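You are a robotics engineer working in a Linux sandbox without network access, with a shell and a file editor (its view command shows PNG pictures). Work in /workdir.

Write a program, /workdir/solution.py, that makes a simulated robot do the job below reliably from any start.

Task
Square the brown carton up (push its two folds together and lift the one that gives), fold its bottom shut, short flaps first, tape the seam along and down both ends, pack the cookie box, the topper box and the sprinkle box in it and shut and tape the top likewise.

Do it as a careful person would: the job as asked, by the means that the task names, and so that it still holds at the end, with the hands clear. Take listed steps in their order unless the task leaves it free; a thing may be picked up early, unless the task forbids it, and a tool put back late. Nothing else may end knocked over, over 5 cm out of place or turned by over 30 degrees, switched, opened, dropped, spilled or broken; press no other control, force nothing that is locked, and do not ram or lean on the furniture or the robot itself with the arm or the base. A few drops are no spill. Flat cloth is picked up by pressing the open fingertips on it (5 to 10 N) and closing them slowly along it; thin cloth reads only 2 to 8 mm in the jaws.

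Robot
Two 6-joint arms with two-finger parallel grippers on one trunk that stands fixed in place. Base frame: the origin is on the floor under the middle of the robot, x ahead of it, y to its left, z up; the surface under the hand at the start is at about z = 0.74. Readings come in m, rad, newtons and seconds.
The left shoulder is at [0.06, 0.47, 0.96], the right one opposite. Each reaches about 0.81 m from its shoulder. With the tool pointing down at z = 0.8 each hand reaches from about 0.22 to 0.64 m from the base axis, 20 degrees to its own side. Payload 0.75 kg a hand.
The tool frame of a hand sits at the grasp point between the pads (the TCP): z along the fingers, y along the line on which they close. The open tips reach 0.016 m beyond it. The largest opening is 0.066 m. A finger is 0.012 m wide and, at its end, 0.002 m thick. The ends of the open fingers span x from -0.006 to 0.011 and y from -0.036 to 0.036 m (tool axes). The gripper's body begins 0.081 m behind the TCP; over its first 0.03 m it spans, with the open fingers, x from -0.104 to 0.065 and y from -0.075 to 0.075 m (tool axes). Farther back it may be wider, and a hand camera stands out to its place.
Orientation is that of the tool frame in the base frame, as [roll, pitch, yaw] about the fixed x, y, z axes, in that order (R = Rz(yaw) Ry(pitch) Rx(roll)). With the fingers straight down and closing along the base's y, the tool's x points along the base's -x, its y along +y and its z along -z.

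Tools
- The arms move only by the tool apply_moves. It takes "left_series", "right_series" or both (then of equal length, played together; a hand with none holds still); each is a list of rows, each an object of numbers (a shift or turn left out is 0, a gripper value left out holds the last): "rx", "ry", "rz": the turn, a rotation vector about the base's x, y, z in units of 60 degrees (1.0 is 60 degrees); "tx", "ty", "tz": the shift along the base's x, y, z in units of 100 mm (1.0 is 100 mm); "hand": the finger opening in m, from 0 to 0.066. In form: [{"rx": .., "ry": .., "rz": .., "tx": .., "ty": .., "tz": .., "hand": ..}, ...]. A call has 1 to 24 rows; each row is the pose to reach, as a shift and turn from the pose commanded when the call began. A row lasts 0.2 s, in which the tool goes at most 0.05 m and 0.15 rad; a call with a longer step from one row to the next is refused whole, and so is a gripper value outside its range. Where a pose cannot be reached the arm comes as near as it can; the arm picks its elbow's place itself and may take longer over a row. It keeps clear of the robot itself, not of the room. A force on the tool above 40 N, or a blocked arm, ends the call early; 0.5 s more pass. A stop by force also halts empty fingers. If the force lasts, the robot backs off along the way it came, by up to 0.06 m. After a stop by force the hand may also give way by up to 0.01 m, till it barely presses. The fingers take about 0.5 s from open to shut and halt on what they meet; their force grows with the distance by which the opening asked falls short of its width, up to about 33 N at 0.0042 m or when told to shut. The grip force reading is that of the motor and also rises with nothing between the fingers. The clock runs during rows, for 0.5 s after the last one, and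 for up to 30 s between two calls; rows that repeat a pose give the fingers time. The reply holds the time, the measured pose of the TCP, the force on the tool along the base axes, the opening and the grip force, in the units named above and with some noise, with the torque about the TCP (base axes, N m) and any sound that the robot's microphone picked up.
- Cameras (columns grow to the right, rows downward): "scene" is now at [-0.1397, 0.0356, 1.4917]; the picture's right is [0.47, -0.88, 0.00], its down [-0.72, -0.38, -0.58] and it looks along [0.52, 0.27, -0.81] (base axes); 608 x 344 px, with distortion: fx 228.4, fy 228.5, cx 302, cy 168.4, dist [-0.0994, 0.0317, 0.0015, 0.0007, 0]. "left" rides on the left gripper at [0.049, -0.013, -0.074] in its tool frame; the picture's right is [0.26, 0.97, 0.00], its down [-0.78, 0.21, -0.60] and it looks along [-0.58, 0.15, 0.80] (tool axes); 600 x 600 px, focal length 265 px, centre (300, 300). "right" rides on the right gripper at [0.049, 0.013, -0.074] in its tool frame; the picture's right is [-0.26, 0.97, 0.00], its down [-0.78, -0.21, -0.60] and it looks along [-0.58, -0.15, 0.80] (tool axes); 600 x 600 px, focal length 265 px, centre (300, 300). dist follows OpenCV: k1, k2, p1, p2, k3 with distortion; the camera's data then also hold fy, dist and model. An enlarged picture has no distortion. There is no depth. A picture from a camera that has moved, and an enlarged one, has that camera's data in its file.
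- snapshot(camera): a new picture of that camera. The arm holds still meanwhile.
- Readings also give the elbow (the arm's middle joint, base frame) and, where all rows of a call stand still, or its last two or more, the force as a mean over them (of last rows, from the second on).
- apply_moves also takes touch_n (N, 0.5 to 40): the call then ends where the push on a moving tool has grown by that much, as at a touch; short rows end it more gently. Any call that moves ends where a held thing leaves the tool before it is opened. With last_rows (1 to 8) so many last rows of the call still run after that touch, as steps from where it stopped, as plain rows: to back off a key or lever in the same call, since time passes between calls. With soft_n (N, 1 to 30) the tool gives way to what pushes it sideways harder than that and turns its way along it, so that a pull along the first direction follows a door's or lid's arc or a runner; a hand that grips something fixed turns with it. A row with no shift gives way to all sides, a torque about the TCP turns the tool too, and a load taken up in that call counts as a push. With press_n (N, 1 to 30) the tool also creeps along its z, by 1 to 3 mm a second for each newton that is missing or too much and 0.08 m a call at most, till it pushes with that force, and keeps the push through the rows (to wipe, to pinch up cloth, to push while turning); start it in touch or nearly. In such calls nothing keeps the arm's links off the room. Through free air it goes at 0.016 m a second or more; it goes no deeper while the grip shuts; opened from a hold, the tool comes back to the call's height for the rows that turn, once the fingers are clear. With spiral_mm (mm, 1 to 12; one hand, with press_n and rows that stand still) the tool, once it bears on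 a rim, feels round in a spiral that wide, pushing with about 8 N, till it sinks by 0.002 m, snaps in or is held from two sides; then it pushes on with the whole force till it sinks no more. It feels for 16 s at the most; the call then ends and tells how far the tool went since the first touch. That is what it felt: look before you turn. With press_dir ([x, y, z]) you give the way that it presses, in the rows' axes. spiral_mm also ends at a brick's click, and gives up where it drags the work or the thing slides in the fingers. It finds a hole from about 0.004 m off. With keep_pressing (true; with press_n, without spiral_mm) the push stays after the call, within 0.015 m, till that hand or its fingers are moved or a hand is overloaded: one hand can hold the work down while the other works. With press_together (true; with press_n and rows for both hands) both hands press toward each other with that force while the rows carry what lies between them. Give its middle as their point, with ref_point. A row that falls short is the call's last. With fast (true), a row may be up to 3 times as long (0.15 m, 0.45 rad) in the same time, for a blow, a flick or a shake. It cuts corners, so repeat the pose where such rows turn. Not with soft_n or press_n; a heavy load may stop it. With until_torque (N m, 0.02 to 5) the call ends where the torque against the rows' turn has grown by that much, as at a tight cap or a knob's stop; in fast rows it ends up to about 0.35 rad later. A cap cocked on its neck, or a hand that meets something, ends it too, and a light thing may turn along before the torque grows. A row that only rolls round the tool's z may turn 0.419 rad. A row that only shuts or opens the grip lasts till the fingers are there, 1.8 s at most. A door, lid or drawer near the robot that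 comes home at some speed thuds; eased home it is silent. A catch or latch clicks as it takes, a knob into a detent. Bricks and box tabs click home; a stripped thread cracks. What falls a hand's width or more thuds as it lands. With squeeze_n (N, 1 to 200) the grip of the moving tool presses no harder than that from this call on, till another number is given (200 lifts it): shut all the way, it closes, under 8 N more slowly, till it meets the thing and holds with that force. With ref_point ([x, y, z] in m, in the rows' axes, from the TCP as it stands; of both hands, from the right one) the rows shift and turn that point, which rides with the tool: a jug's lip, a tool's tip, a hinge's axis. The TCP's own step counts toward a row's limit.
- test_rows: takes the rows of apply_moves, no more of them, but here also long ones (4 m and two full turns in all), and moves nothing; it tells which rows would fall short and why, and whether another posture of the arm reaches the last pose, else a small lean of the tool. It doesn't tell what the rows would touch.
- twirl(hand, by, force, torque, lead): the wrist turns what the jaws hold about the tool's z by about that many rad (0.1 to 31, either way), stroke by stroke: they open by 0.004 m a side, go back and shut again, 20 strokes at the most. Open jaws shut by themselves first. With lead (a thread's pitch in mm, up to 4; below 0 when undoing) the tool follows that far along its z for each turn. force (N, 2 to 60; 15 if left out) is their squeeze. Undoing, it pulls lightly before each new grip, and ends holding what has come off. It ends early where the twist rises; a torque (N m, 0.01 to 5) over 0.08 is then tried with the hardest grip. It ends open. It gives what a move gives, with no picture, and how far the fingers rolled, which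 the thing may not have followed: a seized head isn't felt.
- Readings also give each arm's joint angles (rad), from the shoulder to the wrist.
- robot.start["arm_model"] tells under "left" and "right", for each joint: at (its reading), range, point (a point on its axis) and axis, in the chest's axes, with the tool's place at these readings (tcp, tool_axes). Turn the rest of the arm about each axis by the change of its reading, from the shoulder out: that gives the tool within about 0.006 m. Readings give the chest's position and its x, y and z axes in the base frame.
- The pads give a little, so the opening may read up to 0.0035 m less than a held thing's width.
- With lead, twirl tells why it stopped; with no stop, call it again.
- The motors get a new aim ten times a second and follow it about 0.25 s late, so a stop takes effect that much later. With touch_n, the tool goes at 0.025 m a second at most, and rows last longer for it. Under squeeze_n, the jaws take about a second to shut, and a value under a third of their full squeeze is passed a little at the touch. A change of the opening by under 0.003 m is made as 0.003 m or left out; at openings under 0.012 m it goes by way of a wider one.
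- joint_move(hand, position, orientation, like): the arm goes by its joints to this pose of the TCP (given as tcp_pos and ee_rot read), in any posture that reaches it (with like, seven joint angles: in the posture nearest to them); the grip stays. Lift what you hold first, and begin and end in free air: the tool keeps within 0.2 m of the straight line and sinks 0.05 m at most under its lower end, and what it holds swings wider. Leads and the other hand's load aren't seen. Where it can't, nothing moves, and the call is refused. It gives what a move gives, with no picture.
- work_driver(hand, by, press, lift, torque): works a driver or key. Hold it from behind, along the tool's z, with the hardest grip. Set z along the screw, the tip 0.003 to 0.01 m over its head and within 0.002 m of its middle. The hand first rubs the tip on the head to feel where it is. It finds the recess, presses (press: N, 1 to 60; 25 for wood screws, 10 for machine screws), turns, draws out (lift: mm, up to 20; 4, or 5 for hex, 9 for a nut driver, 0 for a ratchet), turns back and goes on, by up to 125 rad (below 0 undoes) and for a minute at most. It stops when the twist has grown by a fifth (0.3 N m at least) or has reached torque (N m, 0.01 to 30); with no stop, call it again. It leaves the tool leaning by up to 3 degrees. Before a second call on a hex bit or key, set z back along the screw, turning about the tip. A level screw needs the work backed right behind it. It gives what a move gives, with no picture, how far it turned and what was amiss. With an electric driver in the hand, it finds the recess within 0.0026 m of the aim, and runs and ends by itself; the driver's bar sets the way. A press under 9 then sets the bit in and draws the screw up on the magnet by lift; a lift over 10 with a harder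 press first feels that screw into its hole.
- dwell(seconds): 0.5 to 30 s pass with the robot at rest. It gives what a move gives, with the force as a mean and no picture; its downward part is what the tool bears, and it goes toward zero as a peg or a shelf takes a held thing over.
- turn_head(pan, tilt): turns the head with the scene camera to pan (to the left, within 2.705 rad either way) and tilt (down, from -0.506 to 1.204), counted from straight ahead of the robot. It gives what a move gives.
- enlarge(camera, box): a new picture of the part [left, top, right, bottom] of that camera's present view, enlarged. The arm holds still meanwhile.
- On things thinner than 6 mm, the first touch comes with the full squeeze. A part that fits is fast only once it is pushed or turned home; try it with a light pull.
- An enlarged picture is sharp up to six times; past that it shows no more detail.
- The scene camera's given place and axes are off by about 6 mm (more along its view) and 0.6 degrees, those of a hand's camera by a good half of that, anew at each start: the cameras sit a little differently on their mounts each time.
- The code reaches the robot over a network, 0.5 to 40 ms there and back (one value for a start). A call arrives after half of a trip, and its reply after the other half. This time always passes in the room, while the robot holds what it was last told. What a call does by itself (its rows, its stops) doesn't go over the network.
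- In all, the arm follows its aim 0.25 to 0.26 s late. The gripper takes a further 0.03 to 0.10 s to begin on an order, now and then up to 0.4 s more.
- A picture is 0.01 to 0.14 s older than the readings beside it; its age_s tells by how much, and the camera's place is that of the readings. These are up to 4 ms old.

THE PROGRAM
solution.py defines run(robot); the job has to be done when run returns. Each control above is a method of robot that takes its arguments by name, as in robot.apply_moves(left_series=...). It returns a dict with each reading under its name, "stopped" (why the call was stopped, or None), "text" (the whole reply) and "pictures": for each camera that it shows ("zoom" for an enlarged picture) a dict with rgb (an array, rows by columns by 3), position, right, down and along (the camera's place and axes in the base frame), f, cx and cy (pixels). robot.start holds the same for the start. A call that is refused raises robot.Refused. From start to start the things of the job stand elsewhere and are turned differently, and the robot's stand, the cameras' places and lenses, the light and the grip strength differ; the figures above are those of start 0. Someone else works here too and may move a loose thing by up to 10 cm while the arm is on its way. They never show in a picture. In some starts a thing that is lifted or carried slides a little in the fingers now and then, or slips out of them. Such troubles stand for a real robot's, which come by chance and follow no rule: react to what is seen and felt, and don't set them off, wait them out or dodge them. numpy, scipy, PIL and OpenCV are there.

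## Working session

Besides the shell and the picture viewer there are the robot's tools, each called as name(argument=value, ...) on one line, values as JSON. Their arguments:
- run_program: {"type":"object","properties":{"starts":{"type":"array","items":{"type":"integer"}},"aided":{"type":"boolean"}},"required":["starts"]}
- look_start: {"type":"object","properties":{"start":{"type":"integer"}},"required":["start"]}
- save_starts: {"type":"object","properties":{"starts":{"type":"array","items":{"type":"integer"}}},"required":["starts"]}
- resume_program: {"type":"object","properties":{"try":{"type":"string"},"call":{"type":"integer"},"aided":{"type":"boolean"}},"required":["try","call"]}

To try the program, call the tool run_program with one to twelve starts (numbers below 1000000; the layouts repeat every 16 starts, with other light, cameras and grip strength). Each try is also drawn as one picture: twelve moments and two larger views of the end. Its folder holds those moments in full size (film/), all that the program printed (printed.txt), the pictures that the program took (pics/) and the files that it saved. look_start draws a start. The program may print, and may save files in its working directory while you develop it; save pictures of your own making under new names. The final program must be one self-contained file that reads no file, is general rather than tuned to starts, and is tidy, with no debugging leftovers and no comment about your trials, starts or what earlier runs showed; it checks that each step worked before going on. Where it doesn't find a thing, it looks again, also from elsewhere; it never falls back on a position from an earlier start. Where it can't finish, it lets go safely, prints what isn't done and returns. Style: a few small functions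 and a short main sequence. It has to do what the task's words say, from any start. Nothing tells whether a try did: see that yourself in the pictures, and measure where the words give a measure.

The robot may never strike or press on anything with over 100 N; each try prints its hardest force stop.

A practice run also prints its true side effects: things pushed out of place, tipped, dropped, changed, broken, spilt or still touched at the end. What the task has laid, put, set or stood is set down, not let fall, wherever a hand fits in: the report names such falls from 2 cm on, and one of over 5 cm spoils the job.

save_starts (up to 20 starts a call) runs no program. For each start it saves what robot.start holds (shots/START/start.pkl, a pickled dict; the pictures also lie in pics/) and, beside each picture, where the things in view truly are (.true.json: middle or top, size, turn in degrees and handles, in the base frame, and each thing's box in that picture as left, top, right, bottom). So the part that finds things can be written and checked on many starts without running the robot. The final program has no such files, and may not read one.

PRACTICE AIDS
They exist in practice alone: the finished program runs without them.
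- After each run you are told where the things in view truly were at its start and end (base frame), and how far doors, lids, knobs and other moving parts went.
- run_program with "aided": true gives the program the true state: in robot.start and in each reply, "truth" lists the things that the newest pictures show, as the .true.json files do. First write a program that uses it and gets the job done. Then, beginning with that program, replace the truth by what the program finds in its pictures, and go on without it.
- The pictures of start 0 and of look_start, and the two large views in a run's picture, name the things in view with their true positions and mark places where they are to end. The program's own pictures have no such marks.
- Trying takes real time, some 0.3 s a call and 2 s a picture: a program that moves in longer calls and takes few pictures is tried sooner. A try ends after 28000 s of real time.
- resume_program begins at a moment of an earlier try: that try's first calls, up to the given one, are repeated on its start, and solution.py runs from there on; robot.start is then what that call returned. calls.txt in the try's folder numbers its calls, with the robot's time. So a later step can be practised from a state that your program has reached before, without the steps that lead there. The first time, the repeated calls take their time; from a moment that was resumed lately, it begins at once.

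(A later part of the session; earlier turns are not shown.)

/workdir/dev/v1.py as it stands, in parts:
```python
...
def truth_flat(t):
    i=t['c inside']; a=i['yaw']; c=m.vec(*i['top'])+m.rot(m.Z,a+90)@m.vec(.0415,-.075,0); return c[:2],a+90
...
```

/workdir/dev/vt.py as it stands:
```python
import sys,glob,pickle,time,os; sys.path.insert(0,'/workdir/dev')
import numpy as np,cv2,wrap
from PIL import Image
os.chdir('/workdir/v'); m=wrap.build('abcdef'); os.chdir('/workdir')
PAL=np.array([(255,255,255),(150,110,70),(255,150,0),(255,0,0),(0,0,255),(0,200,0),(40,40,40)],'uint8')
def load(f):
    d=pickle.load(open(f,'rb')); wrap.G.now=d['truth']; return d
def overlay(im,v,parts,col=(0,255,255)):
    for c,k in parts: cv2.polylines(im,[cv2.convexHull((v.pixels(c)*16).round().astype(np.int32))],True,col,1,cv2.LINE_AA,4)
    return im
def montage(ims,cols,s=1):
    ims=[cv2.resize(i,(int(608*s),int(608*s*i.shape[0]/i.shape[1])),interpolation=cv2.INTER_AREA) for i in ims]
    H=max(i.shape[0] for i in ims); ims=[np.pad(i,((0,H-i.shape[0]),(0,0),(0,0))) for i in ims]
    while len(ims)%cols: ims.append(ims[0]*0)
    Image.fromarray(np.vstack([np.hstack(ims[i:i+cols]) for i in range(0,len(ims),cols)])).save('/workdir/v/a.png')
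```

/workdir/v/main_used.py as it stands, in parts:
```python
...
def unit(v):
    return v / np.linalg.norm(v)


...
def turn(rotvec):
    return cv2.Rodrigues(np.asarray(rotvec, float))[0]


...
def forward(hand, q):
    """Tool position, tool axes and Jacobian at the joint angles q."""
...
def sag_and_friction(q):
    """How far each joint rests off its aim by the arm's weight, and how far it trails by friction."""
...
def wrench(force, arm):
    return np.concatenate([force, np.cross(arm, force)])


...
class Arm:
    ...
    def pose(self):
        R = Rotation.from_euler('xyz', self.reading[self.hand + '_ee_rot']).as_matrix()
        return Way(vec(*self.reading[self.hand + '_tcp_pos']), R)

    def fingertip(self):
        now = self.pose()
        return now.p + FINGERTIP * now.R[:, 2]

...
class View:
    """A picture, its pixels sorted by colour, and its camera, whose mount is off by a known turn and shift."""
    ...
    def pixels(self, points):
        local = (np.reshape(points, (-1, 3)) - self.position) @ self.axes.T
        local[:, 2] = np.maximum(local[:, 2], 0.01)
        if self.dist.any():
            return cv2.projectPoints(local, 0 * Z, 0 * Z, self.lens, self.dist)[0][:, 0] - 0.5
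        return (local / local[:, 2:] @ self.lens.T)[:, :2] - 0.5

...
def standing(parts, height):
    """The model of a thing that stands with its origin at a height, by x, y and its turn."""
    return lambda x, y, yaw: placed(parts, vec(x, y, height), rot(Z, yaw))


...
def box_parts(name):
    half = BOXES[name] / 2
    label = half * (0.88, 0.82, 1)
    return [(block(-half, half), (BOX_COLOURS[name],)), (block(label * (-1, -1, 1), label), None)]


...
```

run_program(starts=[96,99,100,101,102,105], aided=true)

```text
start 96: the program ran to its end; ended at 17 s after 14 calls; force stops 0; side effects: none; picture: runs/058_start96/film.png
truly, at the start (base frame, m): brown carton middle [0.351, 0.137, 0.742], turned -71.0 degrees; cookie box middle [0.591, 0.168, 0.759], turned 154.0 degrees; brown carton inside top [0.312, 0.124, 0.818], turned -71.0 degrees; topper box middle [0.59, 0.387, 0.757], turned -179.0 degrees; sprinkle box middle [0.588, -0.133, 0.758], turned 13.0 degrees; brown carton back bottom flap middle [0.319, -0.032, 0.751], turned to 0.0 degrees (shut 90.0, open 0.0); brown carton back wall middle [0.4, -0.004, 0.751], turned to 178.0 degrees (shut 90.0, open 0.0); brown carton front bottom flap middle [0.27, 0.109, 0.742], turned to 0.0 degrees (shut 90.0, open 0.0); brown carton left bottom flap middle [0.262, 0.144, 0.748], turned to 0.0 degrees (shut 90.0, open 0.0); brown carton back top flap middle [0.482, 0.024, 0.751], turned to 0.0 degrees (shut 90.0, open 0.0); brown carton left wall middle [0.34, 0.171, 0.748], turned to 2.0 degrees (shut 90.0, open 0.0); brown carton front top flap middle [0.433, 0.165, 0.742], turned to 0.0 degrees (shut 90.0, open 0.0); brown carton left top flap middle [0.418, 0.197, 0.748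], turned to 0.0 degrees (shut 90.0, open 0.0); red tape gun middle [0.468, -0.302, 0.769], turned 20.0 degrees
truly, at the end (base frame, m): brown carton middle [0.351, 0.137, 0.742], turned -71.0 degrees; cookie box middle [0.591, 0.168, 0.759], turned 154.0 degrees; brown carton inside top [0.312, 0.124, 0.818], turned -71.0 degrees; topper box middle [0.59, 0.387, 0.757], turned -179.0 degrees; sprinkle box middle [0.588, -0.133, 0.758], turned 13.0 degrees; brown carton front top flap middle [0.433, 0.165, 0.742], turned to 0.0 degrees (shut 90.0, open 0.0); brown carton back wall middle [0.4, -0.004, 0.751], turned to 178.0 degrees (shut 90.0, open 0.0); brown carton left wall middle [0.34, 0.171, 0.748], turned to 2.0 degrees (shut 90.0, open 0.0); brown carton left top flap middle [0.418, 0.197, 0.748], turned to 0.0 degrees (shut 90.0, open 0.0); brown carton back top flap middle [0.482, 0.024, 0.751], turned to 0.0 degrees (shut 90.0, open 0.0); brown carton back bottom flap middle [0.319, -0.032, 0.751], turned to 0.0 degrees (shut 90.0, open 0.0); brown carton front bottom flap middle [0.27, 0.109, 0.742], turned to 0.0 degrees (shut 90.0, open 0.0); brown carton left bottom flap middle [0.262, 0.144, 0.748], turned to 0.0 degrees (shut 90.0, open 0.0); red tape gun middle [0.468, -0.302, 0.769], turned 20.0 degrees; carton leaflet middle [0.777, 0.065, 0.873], turned -90.0 degrees
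truly, parts that move: brown carton back bottom flap turns from 90 (shut) to 0 (open) degrees: 0 at the start, 0 to 0 on the way, 0 at the end; brown carton back wall turns from 90 (shut) to 0 (open) degrees: 178 at the start, 178 to 178 on the way, 178 at the end; brown carton front bottom flap turns from 90 (shut) to 0 (open) degrees: 0 at the start, 0 to 0 on the way, 0 at the end; brown carton left bottom flap turns from 90 (shut) to 0 (open) degrees: 0 at the start, 0 to 0 on the way, 0 at the end; brown carton back top flap turns from 90 (shut) to 0 (open) degrees: 0 at the start, 0 to 0 on the way, 0 at the end; brown carton left wall turns from 90 (shut) to 0 (open) degrees: 2 at the start, 2 to 2 on the way, 2 at the end; brown carton front top flap turns from 90 (shut) to 0 (open) degrees: 0 at the start, 0 to 0 on the way, 0 at the end; brown carton left top flap turns from 90 (shut) to 0 (open) degrees: 0 at the start, 0 to 0 on the way, 0 at the end
stop before end call 14 rt 33

start 99: the program ran to its end; ended at 18 s after 14 calls; force stops 0; side effects: none; picture: runs/058_start99/film.png
truly, at the start (base frame, m): brown carton middle [0.387, 0.044, 0.742], turned -95.0 degrees; cookie box middle [0.31, 0.327, 0.759], turned -99.0 degrees; brown carton inside top [0.345, 0.048, 0.818], turned -95.0 degrees; topper box middle [0.507, 0.229, 0.757], turned 64.0 degrees; sprinkle box middle [0.57, -0.108, 0.758], turned 128.0 degrees; brown carton back wall middle [0.374, -0.105, 0.751], turned to 178.0 degrees (shut 90.0, open 0.0); brown carton back bottom flap middle [0.288, -0.098, 0.751], turned to 0.0 degrees (shut 90.0, open 0.0); brown carton front bottom flap middle [0.301, 0.052, 0.742], turned to 0.0 degrees (shut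 90.0, open 0.0); brown carton left wall middle [0.39, 0.079, 0.748], turned to 2.0 degrees (shut 90.0, open 0.0); brown carton left bottom flap middle [0.308, 0.086, 0.748], turned to 0.0 degrees (shut 90.0, open 0.0); brown carton back top flap middle [0.46, -0.113, 0.751], turned to 0.0 degrees (shut 90.0, open 0.0); brown carton front top flap middle [0.473, 0.037, 0.742], turned to 0.0 degrees (shut 90.0, open 0.0); brown carton left top flap middle [0.473, 0.072, 0.748], turned to 0.0 degrees (shut 90.0, open 0.0); red tape gun middle [0.42, -0.284, 0.769], turned -1.0 degrees; carton leaflet middle [0.74, 0.124, 0.873], turned -91.0 degrees
truly, at the end (base frame, m): brown carton middle [0.387, 0.044, 0.742], turned -95.0 degrees; cookie box middle [0.31, 0.327, 0.759], turned -99.0 degrees; brown carton inside top [0.345, 0.048, 0.818], turned -95.0 degrees; topper box middle [0.507, 0.229, 0.757], turned 64.0 degrees; sprinkle box middle [0.57, -0.108, 0.758], turned 128.0 degrees; brown carton back wall middle [0.374, -0.105, 0.751], turned to 178.0 degrees (shut 90.0, open 0.0); brown carton left wall middle [0.39, 0.079, 0.748], turned to 2.0 degrees (shut 90.0, open 0.0); brown carton back top flap middle [0.46, -0.113, 0.751], turned to 0.0 degrees (shut 90.0, open 0.0); brown carton left top flap middle [0.473, 0.072, 0.748], turned to 0.0 degrees (shut 90.0, open 0.0); brown carton back bottom flap middle [0.288, -0.098, 0.751], turned to 0.0 degrees (shut 90.0, open 0.0); brown carton left bottom flap middle [0.308, 0.086, 0.748], turned to 0.0 degrees (shut 90.0, open 0.0); brown carton front top flap middle [0.473, 0.037, 0.742], turned to 0.0 degrees (shut 90.0, open 0.0); brown carton front bottom flap middle [0.301, 0.052, 0.742], turned to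 0.0 degrees (shut 90.0, open 0.0); red tape gun middle [0.42, -0.284, 0.769], turned -1.0 degrees; carton leaflet middle [0.74, 0.124, 0.873], turned -91.0 degrees
truly, parts that move: brown carton back wall turns from 90 (shut) to 0 (open) degrees: 178 at the start, 178 to 178 on the way, 178 at the end; brown carton back bottom flap turns from 90 (shut) to 0 (open) degrees: 0 at the start, 0 to 0 on the way, 0 at the end; brown carton front bottom flap turns from 90 (shut) to 0 (open) degrees: 0 at the start, 0 to 0 on the way, 0 at the end; brown carton left wall turns from 90 (shut) to 0 (open) degrees: 2 at the start, 2 to 2 on the way, 2 at the end; brown carton left bottom flap turns from 90 (shut) to 0 (open) degrees: 0 at the start, 0 to 0 on the way, 0 at the end; brown carton back top flap turns from 90 (shut) to 0 (open) degrees: 0 at the start, 0 to 0 on the way, 0 at the end; brown carton front top flap turns from 90 (shut) to 0 (open) degrees: 0 at the start, 0 to 0 on the way, 0 at the end; brown carton left top flap turns from 90 (shut) to 0 (open) degrees: 0 at the start, 0 to 0 on the way, 0 at the end
stop before end call 14 rt 36

start 100: the program ran to its end; ended at 17 s after 14 calls; force stops 0; side effects: none; picture: runs/058_start100/film.png
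truly, at the start (base frame, m): brown carton middle [0.365, 0.117, 0.742], turned -62.0 degrees; cookie box middle [0.338, 0.437, 0.759], turned -24.0 degrees; brown carton inside top [0.328, 0.097, 0.818], turned -62.0 degrees; topper box middle [0.596, 0.212, 0.757], turned -17.0 degrees; sprinkle box middle [0.576, -0.162, 0.758], turned 56.0 degrees; brown carton back bottom flap middle [0.36, -0.056, 0.751], turned to 0.0 degrees (shut 90.0, open 0.0); brown carton back wall middle [0.436, -0.015, 0.751], turned to 178.0 degrees (shut 90.0, open 0.0); brown carton left top flap middle [0.421, 0.187, 0.748], turned to 0.0 degrees (shut 90.0, open 0.0); brown carton left wall middle [0.349, 0.148, 0.748], turned to 2.0 degrees (shut 90.0, open 0.0); brown carton front bottom flap middle [0.289, 0.076, 0.742], turned to 0.0 degrees (shut 90.0, open 0.0); brown carton front top flap middle [0.441, 0.158, 0.742], turned to 0.0 degrees (shut 90.0, open 0.0); brown carton back top flap middle [0.512, 0.026, 0.751], turned to 0.0 degrees (shut 90.0, open 0.0); brown carton left bottom flap middle [0.276, 0.109, 0.748], turned to 0.0 degrees (shut 90.0, open 0.0); red tape gun middle [0.43, -0.326, 0.769], turned 14.0 degrees
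truly, at the end (base frame, m): brown carton middle [0.365, 0.117, 0.742], turned -62.0 degrees; cookie box middle [0.338, 0.437, 0.759], turned -24.0 degrees; brown carton inside top [0.328, 0.097, 0.818], turned -62.0 degrees; topper box middle [0.596, 0.212, 0.757], turned -17.0 degrees; sprinkle box middle [0.576, -0.162, 0.758], turned 56.0 degrees; brown carton back bottom flap middle [0.36, -0.056, 0.751], turned to 0.0 degrees (shut 90.0, open 0.0); brown carton front top flap middle [0.441, 0.158, 0.742], turned to 0.0 degrees (shut 90.0, open 0.0); brown carton left wall middle [0.349, 0.148, 0.748], turned to 2.0 degrees (shut 90.0, open 0.0); brown carton left top flap middle [0.421, 0.187, 0.748], turned to 0.0 degrees (shut 90.0, open 0.0); brown carton back wall middle [0.436, -0.015, 0.751], turned to 178.0 degrees (shut 90.0, open 0.0); brown carton back top flap middle [0.512, 0.026, 0.751], turned to 0.0 degrees (shut 90.0, open 0.0); brown carton front bottom flap middle [0.289, 0.076, 0.742], turned to 0.0 degrees (shut 90.0, open 0.0); brown carton left bottom flap middle [0.276, 0.109, 0.748], turned to 0.0 degrees (shut 90.0, open 0.0); brown carton right top flap middle [0.525, -0.007, 0.744], turned to -0.0 degrees (shut 90.0, open 0.0); red tape gun middle [0.43, -0.326, 0.769], turned 14.0 degrees; carton leaflet middle [0.783, 0.039, 0.873], turned -89.0 degrees
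truly, parts that move: brown carton back bottom flap turns from 90 (shut) to 0 (open) degrees: 0 at the start, 0 to 0 on the way, 0 at the end; brown carton back wall turns from 90 (shut) to 0 (open) degrees: 178 at the start, 178 to 178 on the way, 178 at the end; brown carton left top flap turns from 90 (shut) to 0 (open) degrees: 0 at the start, 0 to 0 on the way, 0 at the end; brown carton left wall turns from 90 (shut) to 0 (open) degrees: 2 at the start, 2 to 2 on the way, 2 at the end; brown carton front bottom flap turns from 90 (shut) to 0 (open) degrees: 0 at the start, 0 to 0 on the way, 0 at the end; brown carton front top flap turns from 90 (shut) to 0 (open) degrees: 0 at the start, 0 to 0 on the way, 0 at the end; brown carton back top flap turns from 90 (shut) to 0 (open) degrees: 0 at the start, 0 to 0 on the way, 0 at the end; brown carton left bottom flap turns from 90 (shut) to 0 (open) degrees: 0 at the start, 0 to 0 on the way, 0 at the end
stop before end call 14 rt 33

start 101: the program ran to its end; ended at 17 s after 14 calls; force stops 0; side effects: none; picture: runs/058_start101/film.png
truly, at the start (base frame, m): brown carton middle [0.426, 0.137, 0.742], turned -83.0 degrees; cookie box middle [0.296, 0.398, 0.759], turned -134.0 degrees; brown carton inside top [0.384, 0.132, 0.818], turned -83.0 degrees; topper box middle [0.541, 0.36, 0.757], turned -118.0 degrees; sprinkle box middle [0.625, -0.099, 0.758], turned 102.0 degrees; brown carton left wall middle [0.422, 0.172, 0.748], turned to 2.0 degrees (shut 90.0, open 0.0); brown carton left bottom flap middle [0.34, 0.162, 0.748], turned to 0.0 degrees (shut 90.0, open 0.0); brown carton back bottom flap middle [0.359, -0.023, 0.751], turned to 0.0 degrees (shut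 90.0, open 0.0); brown carton left top flap middle [0.504, 0.182, 0.748], turned to 0.0 degrees (shut 90.0, open 0.0); brown carton front bottom flap middle [0.34, 0.126, 0.742], turned to 0.0 degrees (shut 90.0, open 0.0); brown carton front top flap middle [0.512, 0.147, 0.742], turned to 0.0 degrees (shut 90.0, open 0.0); brown carton back wall middle [0.444, -0.012, 0.751], turned to 178.0 degrees (shut 90.0, open 0.0); brown carton back top flap middle [0.53, -0.002, 0.751], turned to 0.0 degrees (shut 90.0, open 0.0)
truly, at the end (base frame, m): brown carton middle [0.426, 0.137, 0.742], turned -83.0 degrees; cookie box middle [0.296, 0.398, 0.759], turned -134.0 degrees; brown carton inside top [0.384, 0.132, 0.818], turned -83.0 degrees; topper box middle [0.541, 0.36, 0.757], turned -118.0 degrees; sprinkle box middle [0.625, -0.099, 0.758], turned 102.0 degrees; brown carton back bottom flap middle [0.359, -0.023, 0.751], turned to 0.0 degrees (shut 90.0, open 0.0); brown carton right wall middle [0.449, -0.047, 0.744], turned to 2.0 degrees (shut 90.0, open 0.0); brown carton left wall middle [0.422, 0.172, 0.748], turned to 2.0 degrees (shut 90.0, open 0.0); brown carton back wall middle [0.444, -0.012, 0.751], turned to 178.0 degrees (shut 90.0, open 0.0); brown carton front bottom flap middle [0.34, 0.126, 0.742], turned to 0.0 degrees (shut 90.0, open 0.0); brown carton left bottom flap middle [0.34, 0.162, 0.748], turned to 0.0 degrees (shut 90.0, open 0.0); brown carton front top flap middle [0.512, 0.147, 0.742], turned to 0.0 degrees (shut 90.0, open 0.0); brown carton left top flap middle [0.504, 0.182, 0.748], turned to 0.0 degrees (shut 90.0, open 0.0); brown carton right top flap middle [0.53, -0.037, 0.744], turned to -0.0 degrees (shut 90.0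, open 0.0); brown carton back top flap middle [0.53, -0.002, 0.751], turned to 0.0 degrees (shut 90.0, open 0.0); red tape gun middle [0.463, -0.32, 0.769], turned 2.0 degrees
truly, parts that move: brown carton left wall turns from 90 (shut) to 0 (open) degrees: 2 at the start, 2 to 2 on the way, 2 at the end; brown carton left bottom flap turns from 90 (shut) to 0 (open) degrees: 0 at the start, 0 to 0 on the way, 0 at the end; brown carton back bottom flap turns from 90 (shut) to 0 (open) degrees: 0 at the start, 0 to 0 on the way, 0 at the end; brown carton left top flap turns from 90 (shut) to 0 (open) degrees: 0 at the start, 0 to 0 on the way, 0 at the end; brown carton front bottom flap turns from 90 (shut) to 0 (open) degrees: 0 at the start, 0 to 0 on the way, 0 at the end; brown carton front top flap turns from 90 (shut) to 0 (open) degrees: 0 at the start, 0 to 0 on the way, 0 at the end; brown carton back wall turns from 90 (shut) to 0 (open) degrees: 178 at the start, 178 to 178 on the way, 178 at the end; brown carton back top flap turns from 90 (shut) to 0 (open) degrees: 0 at the start, 0 to 0 on the way, 0 at the end
stop before end call 14 rt 32

start 102: the program ran to its end; ended at 17 s after 14 calls; force stops 0; side effects: none; picture: runs/058_start102/film.png
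truly, at the start (base frame, m): brown carton middle [0.464, 0.069, 0.742], turned -98.0 degrees; cookie box middle [0.72, 0.322, 0.759], turned -143.0 degrees; brown carton inside top [0.422, 0.075, 0.818], turned -98.0 degrees; topper box middle [0.686, 0.15, 0.757], turned 50.0 degrees; sprinkle box middle [0.633, -0.189, 0.758], turned 139.0 degrees; brown carton back bottom flap middle [0.358, -0.067, 0.751], turned to 0.0 degrees (shut 90.0, open 0.0); brown carton back wall middle [0.443, -0.079, 0.751], turned to 178.0 degrees (shut 90.0, open 0.0); brown carton left bottom flap middle [0.387, 0.115, 0.748], turned to 0.0 degrees (shut 90.0, open 0.0); brown carton front bottom flap middle [0.378, 0.081, 0.742], turned to 0.0 degrees (shut 90.0, open 0.0); brown carton left wall middle [0.468, 0.104, 0.748], turned to 2.0 degrees (shut 90.0, open 0.0); brown carton back top flap middle [0.529, -0.091, 0.751], turned to 0.0 degrees (shut 90.0, open 0.0); brown carton left top flap middle [0.55, 0.093, 0.748], turned to 0.0 degrees (shut 90.0, open 0.0); brown carton front top flap middle [0.549, 0.058, 0.742], turned to 0.0 degrees (shut 90.0, open 0.0); red tape gun middle [0.532, -0.335, 0.769], turned 8.0 degrees
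truly, at the end (base frame, m): brown carton middle [0.464, 0.069, 0.742], turned -98.0 degrees; cookie box middle [0.72, 0.322, 0.759], turned -143.0 degrees; brown carton inside top [0.422, 0.075, 0.818], turned -98.0 degrees; topper box middle [0.686, 0.15, 0.757], turned 50.0 degrees; sprinkle box middle [0.633, -0.189, 0.758], turned 139.0 degrees; brown carton left bottom flap middle [0.387, 0.115, 0.748], turned to 0.0 degrees (shut 90.0, open 0.0); brown carton back wall middle [0.443, -0.079, 0.751], turned to 178.0 degrees (shut 90.0, open 0.0); brown carton front bottom flap middle [0.378, 0.081, 0.742], turned to 0.0 degrees (shut 90.0, open 0.0); brown carton back bottom flap middle [0.358, -0.067, 0.751], turned to 0.0 degrees (shut 90.0, open 0.0); brown carton left wall middle [0.468, 0.104, 0.748], turned to 2.0 degrees (shut 90.0, open 0.0); brown carton back top flap middle [0.529, -0.091, 0.751], turned to 0.0 degrees (shut 90.0, open 0.0); brown carton left top flap middle [0.55, 0.093, 0.748], turned to 0.0 degrees (shut 90.0, open 0.0); brown carton front top flap middle [0.549, 0.058, 0.742], turned to 0.0 degrees (shut 90.0, open 0.0); red tape gun middle [0.532, -0.335, 0.769], turned 8.0 degrees; small dropper bottle middle [0.408, -0.529, 0.773], turned -115.0 degrees
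truly, parts that move: brown carton back bottom flap turns from 90 (shut) to 0 (open) degrees: 0 at the start, 0 to 0 on the way, 0 at the end; brown carton back wall turns from 90 (shut) to 0 (open) degrees: 178 at the start, 178 to 178 on the way, 178 at the end; brown carton left bottom flap turns from 90 (shut) to 0 (open) degrees: 0 at the start, 0 to 0 on the way, 0 at the end; brown carton front bottom flap turns from 90 (shut) to 0 (open) degrees: 0 at the start, 0 to 0 on the way, 0 at the end; brown carton left wall turns from 90 (shut) to 0 (open) degrees: 2 at the start, 2 to 2 on the way, 2 at the end; brown carton back top flap turns from 90 (shut) to 0 (open) degrees: 0 at the start, 0 to 0 on the way, 0 at the end; brown carton left top flap turns from 90 (shut) to 0 (open) degrees: 0 at the start, 0 to 0 on the way, 0 at the end; brown carton front top flap turns from 90 (shut) to 0 (open) degrees: 0 at the start, 0 to 0 on the way, 0 at the end
stop before end call 14 rt 31

start 105: the program ran to its end; ended at 18 s after 14 calls; force stops 0; side effects: none; picture: runs/058_start105/film.png
truly, at the start (base frame, m): brown carton middle [0.403, 0.156, 0.742], turned -79.0 degrees; cookie box middle [0.357, 0.359, 0.759], turned -105.0 degrees; brown carton inside top [0.362, 0.148, 0.818], turned -79.0 degrees; topper box middle [0.617, 0.263, 0.757], turned 78.0 degrees; sprinkle box middle [0.537, -0.159, 0.758], turned 6.0 degrees; brown carton back bottom flap middle [0.347, -0.008, 0.751], turned to 0.0 degrees (shut 90.0, open 0.0); brown carton left wall middle [0.397, 0.19, 0.748], turned to 2.0 degrees (shut 90.0, open 0.0); brown carton left top flap middle [0.478, 0.206, 0.748], turned to 0.0 degrees (shut 90.0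, open 0.0); brown carton left bottom flap middle [0.316, 0.174, 0.748], turned to 0.0 degrees (shut 90.0, open 0.0); brown carton back wall middle [0.432, 0.009, 0.751], turned to 178.0 degrees (shut 90.0, open 0.0); brown carton front top flap middle [0.488, 0.172, 0.742], turned to 0.0 degrees (shut 90.0, open 0.0); brown carton front bottom flap middle [0.319, 0.139, 0.742], turned to 0.0 degrees (shut 90.0, open 0.0); brown carton back top flap middle [0.517, 0.025, 0.751], turned to 0.0 degrees (shut 90.0, open 0.0)
truly, at the end (base frame, m): brown carton middle [0.403, 0.156, 0.742], turned -79.0 degrees; cookie box middle [0.357, 0.359, 0.759], turned -105.0 degrees; brown carton inside top [0.362, 0.148, 0.818], turned -79.0 degrees; topper box middle [0.617, 0.263, 0.757], turned 78.0 degrees; sprinkle box middle [0.537, -0.159, 0.758], turned 6.0 degrees; brown carton right wall middle [0.439, -0.026, 0.744], turned to 2.0 degrees (shut 90.0, open 0.0); brown carton back wall middle [0.432, 0.009, 0.751], turned to 178.0 degrees (shut 90.0, open 0.0); brown carton back bottom flap middle [0.347, -0.008, 0.751], turned to 0.0 degrees (shut 90.0, open 0.0); brown carton left wall middle [0.397, 0.19, 0.748], turned to 2.0 degrees (shut 90.0, open 0.0); brown carton front bottom flap middle [0.319, 0.139, 0.742], turned to 0.0 degrees (shut 90.0, open 0.0); brown carton front top flap middle [0.488, 0.172, 0.742], turned to 0.0 degrees (shut 90.0, open 0.0); brown carton left bottom flap middle [0.316, 0.174, 0.748], turned to 0.0 degrees (shut 90.0, open 0.0); brown carton back top flap middle [0.517, 0.025, 0.751], turned to 0.0 degrees (shut 90.0, open 0.0); brown carton left top flap middle [0.478, 0.206, 0.748], turned to 0.0 degrees (shut 90.0, open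 0.0); brown carton right top flap middle [0.52, -0.01, 0.744], turned to -0.0 degrees (shut 90.0, open 0.0); red tape gun middle [0.456, -0.324, 0.769], turned 4.0 degrees
truly, parts that move: brown carton back bottom flap turns from 90 (shut) to 0 (open) degrees: 0 at the start, 0 to 0 on the way, 0 at the end; brown carton left wall turns from 90 (shut) to 0 (open) degrees: 2 at the start, 2 to 2 on the way, 2 at the end; brown carton left top flap turns from 90 (shut) to 0 (open) degrees: 0 at the start, 0 to 0 on the way, 0 at the end; brown carton left bottom flap turns from 90 (shut) to 0 (open) degrees: 0 at the start, 0 to 0 on the way, 0 at the end; brown carton back wall turns from 90 (shut) to 0 (open) degrees: 178 at the start, 178 to 178 on the way, 178 at the end; brown carton front top flap turns from 90 (shut) to 0 (open) degrees: 0 at the start, 0 to 0 on the way, 0 at the end; brown carton front bottom flap turns from 90 (shut) to 0 (open) degrees: 0 at the start, 0 to 0 on the way, 0 at the end; brown carton back top flap turns from 90 (shut) to 0 (open) degrees: 0 at the start, 0 to 0 on the way, 0 at the end
stop before end call 14 rt 38
```

```bash
cd /workdir; cat > dev/v2.py <<'E'
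from vt import *
from v1 import truth_flat
from scipy.optimize import least_squares
def truecam(run):
    """mount that makes the fitted things agree with the truth"""
    ds=[load(f) for f in sorted(glob.glob(run+'/see/*_t[alr]*'))[:3]]; T={}
    for d in ds: T.update(d['truth'])
    obs=[]
    for d in ds[1:] if len(ds)>1 and 'tl' in ds[1]['tag'] else ds[:1]:
        v=m.View(d['pic'])
        things=[(m.GUN_PARTS,T['red tape gun']['centre'],T['red tape gun']['yaw'],.12),(m.FLAT_PARTS,(*truth_flat(T)[0],.74),truth_flat(T)[1],.15)]+[(m.box_parts(n),T[n]['centre'],T[n]['yaw'],0) for n in m.BOXES]
        for parts,c,a,r in things:
            px=v.pixels(np.vstack([p for p,_ in m.standing(parts,c[2])(c[0],c[1],a)]))
            if px.min()<3 or (px.max(0)>np.array(v.colour.shape[::-1])-3).any(): continue
            x,q=v.fit(m.standing(parts,c[2]),[(c[0],c[1],a)],(.005,.005,3))
            for s in (-r,r): obs.append((d['pic'],m.vec(*c)+m.rot(m.Z,a)@m.vec(s,0,0),v.pixels(m.vec(x[0],x[1],c[2])+m.rot(m.Z,x[2])@m.vec(s,0,0))[0]))
    def pix(pic,mo,P):
        A=np.array([pic[k] for k in('right','down','along')]); l=m.turn(mo[:3])@A@(P-pic['position']-mo[3:]@A); return l[:2]/l[2]*pic['f']+(pic['cx']-.5,pic['cy']-.5)
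    r=least_squares(lambda mo:np.concatenate([(pix(p,mo,P)-u)/p['f']/.0012 for p,P,u in obs]+[mo/(.008,.008,.008,.005,.005,.008)]),np.zeros(6))
    return r.x,np.sqrt(np.mean(r.fun[:-6]**2))*1.1,len(obs)//2
if __name__=='__main__':
  ims=[]
  for run in sorted(glob.glob('runs/058*')):
    mo,e,n=truecam(run); line=f'{run[-3:]} rot{np.round(np.degrees(mo[:3]),1)} t{np.round(mo[3:]*1000)} e{e:.1f} n{n}\n'
    for f in sorted(glob.glob(run+'/see/*tip*')):
        d=load(f); v=m.View(d['pic'],mo); im=d['pic']['rgb'].copy(); line+='  '+d['tag'][-1]
        for h in m.SIDE:
            a=m.Arm(h,d['read']); P=a.fingertip(); u=v.pixels(P)[0]; z=m.unit(u-v.pixels(P-.02*a.pose().R[:,2])[0]); s=(P-v.position)@v.axes[2]/d['pic']['f']
            dark=cv2.morphologyEx((v.light<-1.0).astype('uint8')&(v.colour==m.DARK),cv2.MORPH_OPEN,np.ones((3,3)))
            k=np.argwhere(dark)[:,::-1]; k=k[np.linalg.norm(k-u,axis=1)*s<.03]
            if not len(k): continue
            al=k@z; t=k[al>al.max()-.002/s].mean(0)+z*.001/s
            line+=f' {np.round((t-u)*s*1000).astype(int)}'; cv2.circle(im,u.astype(int),2,(255,0,0),-1); cv2.circle(im,t.astype(int),2,(0,255,0),-1)
        if run[-2:] in('96','02'): ims.append(im)
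    print(line)
  montage(ims,4,.7)
E
cd dev; python v2.py
```

```text
100 rot[ 0.6 -0.1 -0.8] t[-16. -17. -17.] e2.4 n5
  A [-5 -2] [ 5 -7]  B [ 2 -6] [-1 -6]  C [-8 -2] [ 5 -7]  D [ -7 -14] [  8 -22]
101 rot[ 0.5 -0.2 -0.2] t[  8. -10. -11.] e2.0 n5
  A [-1 -5] [7 9]  B [12 -8] [-4 -4]  C [-6 -4] [10 12]  D [ -2 -15] [ 7 10]
102 rot[ 0.5 -0.1 -0.1] t[ -2.  -7. -21.] e1.6 n5
  A [-3  1] [ 7 -7]  B [ 4 -6] [-5 -8]  C [-7  3] [ 9 -5]  D [-3 -6] [ 10 -14]
105 rot[ 0.6 -0.2 -0.2] t[ -3.  -4. -23.] e1.6 n5
  A [-1  2] [0 7]  B [ 1 -4] [-1 -1]  C [-3  0] [0 7]  D [-1 -9] [-1 -3]
t96 rot[ 0.5 -0.3 -0. ] t[-13.  -2. -16.] e1.9 n5
  A [-2  9] [3 2]  B [ 4 -2] [ 0 -3]  C [-6  9] [3 2]  D [0 6] [  3 -10]
t99 rot[ 0.2 -0.6  0.1] t[-10.  -1.  -7.] e2.0 n5
  A [0 5] [-1 12]  B [ 0 -3] [-9 -3]  C [0 3] [ 1 13]  D [  1 -11] [-3  7]
```

View /workdir/v/a.png

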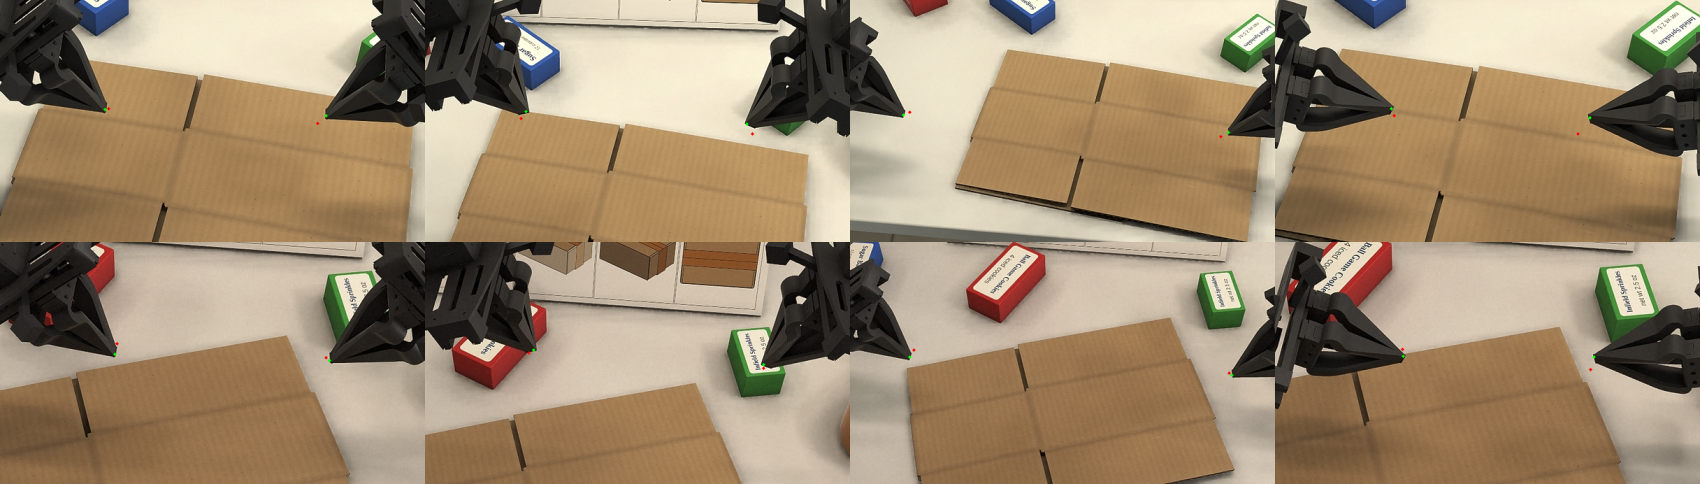

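```bash
cd /workdir; cat > dev/v3.py <<'E'
from vt import *
from v1 import truth_flat
ims=[]
for run in sorted(glob.glob('runs/058*')):
    ds=[load(f) for f in sorted(glob.glob(run+'/see/*_t[alr]*'))[:3]]; T={}
    for d in ds: T.update(d['truth'])
    for d in ds:
        v=m.View(d['pic']); line=run[-3:]+' '+d['tag'][:3]; im=d['pic']['rgb'].copy()
        things=[(m.GUN_PARTS,T['red tape gun']['centre'],T['red tape gun']['yaw'],'gun'),(m.FLAT_PARTS,(*truth_flat(T)[0],.74),truth_flat(T)[1],'fla')]+[(m.box_parts(n),T[n]['centre'],T[n]['yaw'],n[:3]) for n in m.BOXES]
        for parts,c,a,n in things:
            px=v.pixels(np.vstack([p for p,_ in m.standing(parts,c[2])(c[0],c[1],a)]))
            if px.min()<3 or (px.max(0)>np.array(v.colour.shape[::-1])-3).any(): line+=' '*17; continue
            x,q=v.fit(m.standing(parts,c[2]),[(c[0],c[1],a)],(.005,.005,3)); line+=' %s %4.0f %4.0f %2.0f'%(n,*(x[:2]-c[:2])*1000,x[2]-a)
            overlay(im,v,m.standing(parts,c[2])(*x))
        if run[-2:] in('96','00','02'): print(line)
        if run[-2:]=='00' and d['tag']!='table': ims.append(im)
montage(ims,2,1.5)
E
cd dev; python v3.py
```

```text
100 tab gun   -1  -13 -1 fla   -5  -17  2 coo  -15  -21 -1 top  -10  -17  6 spr   -2  -14  3
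100 tab gun   -3  -13 -1 fla   -7  -15  2 coo  -15  -21  1 top  -11  -16  0 spr   -6  -15  2
100 tl                                   coo  -16  -22  1 top  -16  -17  2                 
102 tab gun    2    3 -2 fla    2    1  1 coo   -0    1 -5 top    1    2  2 spr    1    3  1
102 tab gun    2    3 -1 fla    1    3 -0 coo   -0    1 -3 top   -1    2 -4 spr    1    1  2
102 tl                                                    top   -3    1 -0                 
t96 tab gun    9   -6  0 fla    9   -7  1 coo    9   -5 -1 top   11   -5  2 spr   10  -10 -5
t96 tab gun    8   -6 -1 fla    8   -6  1 coo   10   -7 -1 top   12   -6  3 spr    9   -8 -4
t96 tl                                   coo    9   -7 -0 top    9   -7  1                 
```

View /workdir/v/a.png

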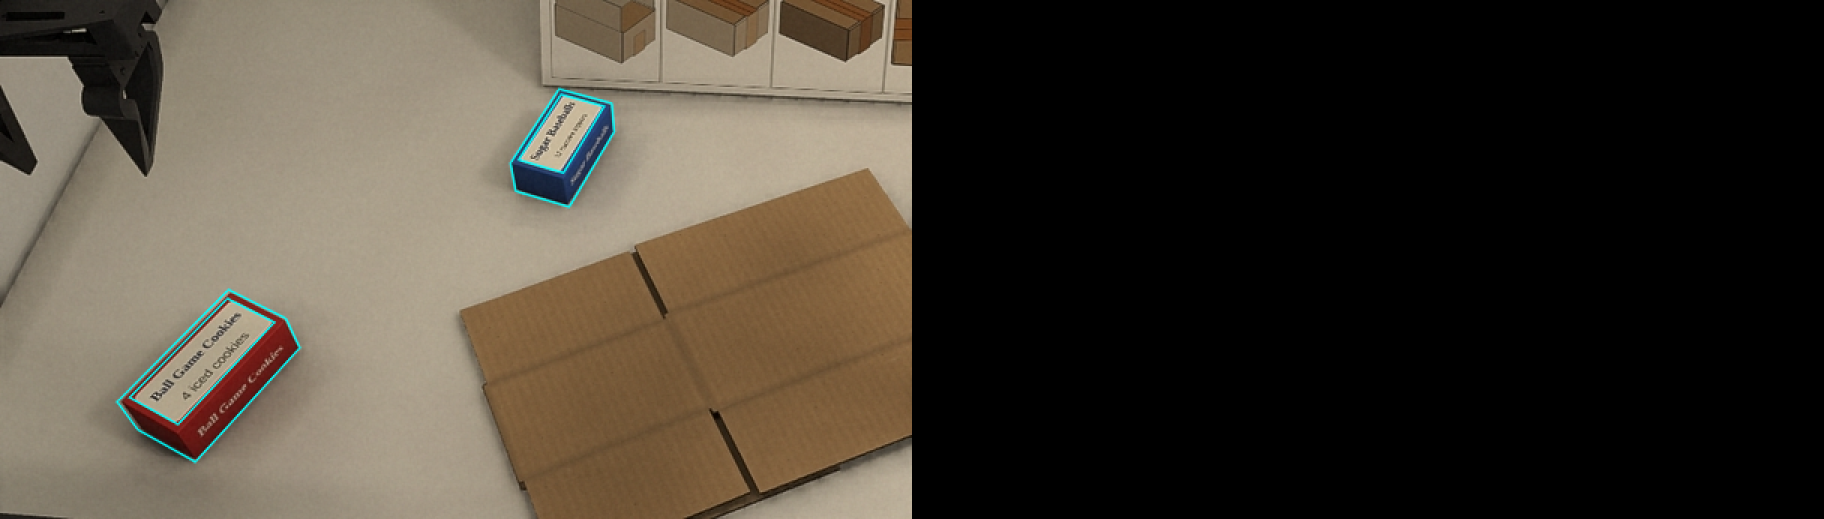

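```bash
cd /workdir; cat > dev/v4.py <<'E'
from vt import *
from v1 import truth_flat
from scipy.optimize import least_squares
def pix(pic,mo,P):
    A=np.array([pic[k] for k in('right','down','along')]); l=m.turn(mo[:3])@A@(P-pic['position']-mo[3:]@A); return l[:2]/l[2]*pic['f']+(pic['cx']-.5,pic['cy']-.5)
def truecam(run):
    ds=[load(f) for f in sorted(glob.glob(run+'/see/00[3-6]_t[alr]*'))]; T={}
    for d in ds: T.update(d['truth'])
    obs=[]
    for d in ds[1:]:
        v=m.View(d['pic'])
        things=[(m.FLAT_PARTS,(*truth_flat(T)[0],.74),truth_flat(T)[1],.15)]+[(m.box_parts(n),T[n]['centre'],T[n]['yaw'],0) for n in m.BOXES if n in T]
        if 'red tape gun' in T: things+=[(m.GUN_PARTS,T['red tape gun']['centre'],T['red tape gun']['yaw'],.05)]
        for parts,c,a,r in things:
            px=v.pixels(np.vstack([p for p,_ in m.standing(parts,c[2])(c[0],c[1],a)]))
            if px.min()<3 or (px.max(0)>np.array(v.colour.shape[::-1])-3).any(): continue
            x,q=v.fit(m.standing(parts,c[2]),[(c[0],c[1],a)],(.005,.005,3))
            for s in (-r,r): obs.append((d['pic'],m.vec(*c)+m.rot(m.Z,a)@m.vec(s,0,0),v.pixels(m.vec(x[0],x[1],c[2])+m.rot(m.Z,x[2])@m.vec(s,0,0))[0]))
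    r=least_squares(lambda mo:np.concatenate([(pix(p,mo,P)-u)/p['f']/.002 for p,P,u in obs]+[mo/(.008,.008,.008,.005,.005,.008)]),np.zeros(6))
    return r.x,np.sqrt(np.mean(r.fun[:-6]**2))*1.8,len(obs)//2
if __name__=='__main__':
  data=[]
  for run in sorted(glob.glob('runs/058*')):
    mo,e,n=truecam(run); line=f'{run[-3:]} rot{np.round(np.degrees(mo[:3]),1)} t{np.round(mo[3:]*1000)} e{e:.1f} n{n}\n'
    for f in sorted(glob.glob(run+'/see/*tip*')):
        d=load(f); v=m.View(d['pic'],mo); line+='  '+d['tag'][-1]
        for h in m.SIDE:
            a=m.Arm(h,d['read']); P=a.fingertip(); u=v.pixels(P)[0]; z=m.unit(u-v.pixels(P-.02*a.pose().R[:,2])[0]); s=(P-v.position)@v.axes[2]/d['pic']['f']
            dark=cv2.morphologyEx((v.light<-1.0).astype('uint8')&(v.colour==m.DARK),cv2.MORPH_OPEN,np.ones((3,3)))
            k=np.argwhere(dark)[:,::-1]; k=k[np.linalg.norm(k-u,axis=1)*s<.03]
            al=k@z; t=k[al>al.max()-.002/s].mean(0)+z*.002/s
            line+=f' {np.round((t-u)*s*1000).astype(int)}'
            def tipof(q): p,R,_=m.forward(h,q); return v.pixels(p+.016*R[:,2])[0]*s*1000
            J=np.array([(tipof(a.q+np.radians(.01)*e)-tipof(a.q))/.01 for e in np.eye(6)]).T
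            data.append((run[-3:],h,d['tag'][-1],(t-u)*s*1000,J))
    print(line)
  pickle.dump(data,open('v/tips.pkl','wb'))
  for h in m.SIDE:
    for sub in ([0,1,2,3,4],[3,4]):
      E=np.array([np.concatenate([x[3] for x in data if x[:2]==(r,h)]) for r in sorted({x[0] for x in data})]); J=np.vstack([x[4] for x in data if x[:2]==(data[0][0],h)])[:,sub]
      if len(sub)>2: print(h,'mean',np.round(E.mean(0)),'sd',np.round(E.std(0)))
      E=E-E.mean(0); S=np.linalg.solve(J.T@J+np.eye(len(sub))*2,J.T@E.T).T; print(' res',np.round((E-S@J.T).std(0),1),'sd deg',np.round(S.std(0),1))
E
cd dev; python v4.py
```

```text
100 rot[-0.2  0.4 -0.8] t[-8. -5. -2.] e1.5 n9
  A [-2 -1] [ 3 -5]  B [ 6 -2] [-2 -2]  C [-3 -1] [ 2 -6]  D [ -3 -12] [  6 -21]
101 rot[-0.1 -0.5 -0.2] t[ 2. -2.  1.] e0.9 n9
  A [-1 -3] [ 3 10]  B [11 -4] [-9 -2]  C [-3 -3] [ 6 12]  D [ -2 -14] [ 3 10]
102 rot[-0.   0.  -0.1] t[ 2.  1. -4.] e0.9 n8
  A [0 3] [ 5 -4]  B [ 7 -2] [-7 -4]  C [-2  5] [ 6 -4]  D [ 0 -4] [  7 -12]
105 rot[ 0.3 -0.1 -0.4] t[ -1.  -1. -10.] e1.1 n9
  A [1 2] [-2  8]  B [ 4 -2] [-3  1]  C [1 0] [-3  7]  D [ 1 -9] [-4 -2]
t96 rot[0.3 0.2 0.1] t[-4.  2. -5.] e0.9 n10
  A [ 1 11] [1 3]  B [8 1] [-1  0]  C [-2 11] [1 3]  D [3 7] [ 1 -9]
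t99 rot[-0.1  0.  -0.4] t[1. 0. 1.] e1.3 n9
  A [3 3] [-2 11]  B [ 5 -4] [-8 -2]  C [ 4 -1] [ 0 12]  D [  5 -13] [-3  6]
left mean [ 0.  2.  7. -2. -1.  2.  1. -7.] sd [2. 4. 2. 2. 2. 5. 3. 7.]
 res [0.3 0.9 0.7 0.7 1.  0.6 0.6 0.8] sd deg [0.5 0.2 0.3 1.1 1. ]
 res [2.1 1.5 4.  2.1 1.9 1.7 2.6 4.2] sd deg [1.1 0.8]
right mean [ 1.  4. -5. -1.  2.  4.  2. -5.] sd [ 3.  6.  3.  2.  3.  7.  4. 11.]
 res [0.1 0.6 0.6 1.  0.5 0.6 0.8 0.6] sd deg [0.7 0.5 0.2 1.6 1.4]
 res [3.5 2.2 6.8 1.6 2.5 2.9 4.1 5.7] sd deg [1.7 1.1]
```

```bash
cd /workdir; cat > dev/v5.py <<'E'
from vt import *
data=pickle.load(open('v/tips.pkl','rb')); runs=sorted({x[0] for x in data})
rows=[];y=[]
for x in data:
    r,h,t,e,J=x; f=glob.glob(f'runs/058*{r}/see/*tip{t}*')[0]; d=load(f); a=m.Arm(h,d['read']); p=d['pic']; A=np.array([p['right'],p['down'],p['along']]); l=A@(a.fingertip()-p['position'])
    Pj=np.array([[1,0,-l[0]/l[2]],[0,1,-l[1]/l[2]]])@A; R=a.pose().R; Jq=m.forward(h,a.q)[2]; g=Jq.T@m.wrench(-m.Z,-.12*R[:,2]); sag=m.sag_and_friction(a.q)[0]
    row=np.zeros((2,60+7)); k=(runs.index(r)*2+(h=='right'))*5; row[:,k:k+5]=J[:,:5]; row[:,60:63]=Pj@R; row[:,63]=J[:,1]*np.degrees(sag[1]); row[:,64]=J[:,2]*np.degrees(sag[2]); row[:,65]=J[:,3]*g[3]*10; row[:,66]=J[:,4]*g[4]*10
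    rows.append(row); y.append(e)
M=np.vstack(rows); y=np.concatenate(y)
for fl in (1,1e-3):
    s=np.r_[np.tile([.7,.6,.6,1.4,1.4],12),10,3,10,fl,fl,fl,fl]; C=np.linalg.inv(M.T@M+np.diag(1/s**2)); x=C@M.T@y
    print('tip',x[60:63],'flex',x[63:],'+-',np.sqrt(np.diag(C))[60:],'res',(y-M@x).std()); print('sd',x[:60].reshape(-1,5).std(0),'mean',x[:60].reshape(-1,5).mean(0))
print(np.round(x[:60].reshape(-1,10),1))
E
cd dev; python v5.py
```

```text
tip [ 5.772 -0.819 -3.482] flex [ 0.224 -0.387 -1.225 -0.104] +- [0.453 0.48  1.112 0.381 0.454 0.801 0.765] res 0.5925489581908187
sd [0.622 0.263 0.349 1.567 1.41 ] mean [0.062 0.065 0.075 0.424 0.183]
tip [ 5.978 -0.823 -2.872] flex [-0. -0. -0.  0.] +- [0.207 0.479 0.898 0.001 0.001 0.001 0.001] res 0.6203732775537381
sd [0.622 0.262 0.347 1.567 1.409] mean [0.084 0.017 0.026 0.759 0.134]
[[-0.5  0.   0.3  2.2 -0.  -0.9 -0.4 -0.   3.3  1.6]
 [-0.4  0.2  0.2  2.5 -1.2  0.4  0.6  0.6 -0.9 -2.6]
 [ 0.3  0.   0.2  0.4 -0.5 -0.8  0.1  0.4  2.7 -1. ]
 [ 0.1 -0.2 -0.2  0.8  1.2  0.7 -0.2 -0.3 -0.5  1.7]
 [ 1.   0.2  0.1 -1.4 -0.7 -0.2 -0.2 -0.1  0.8  1.7]
 [ 0.3 -0.2 -0.8  0.6  2.   0.9  0.3 -0.1 -1.4 -0.6]]
```

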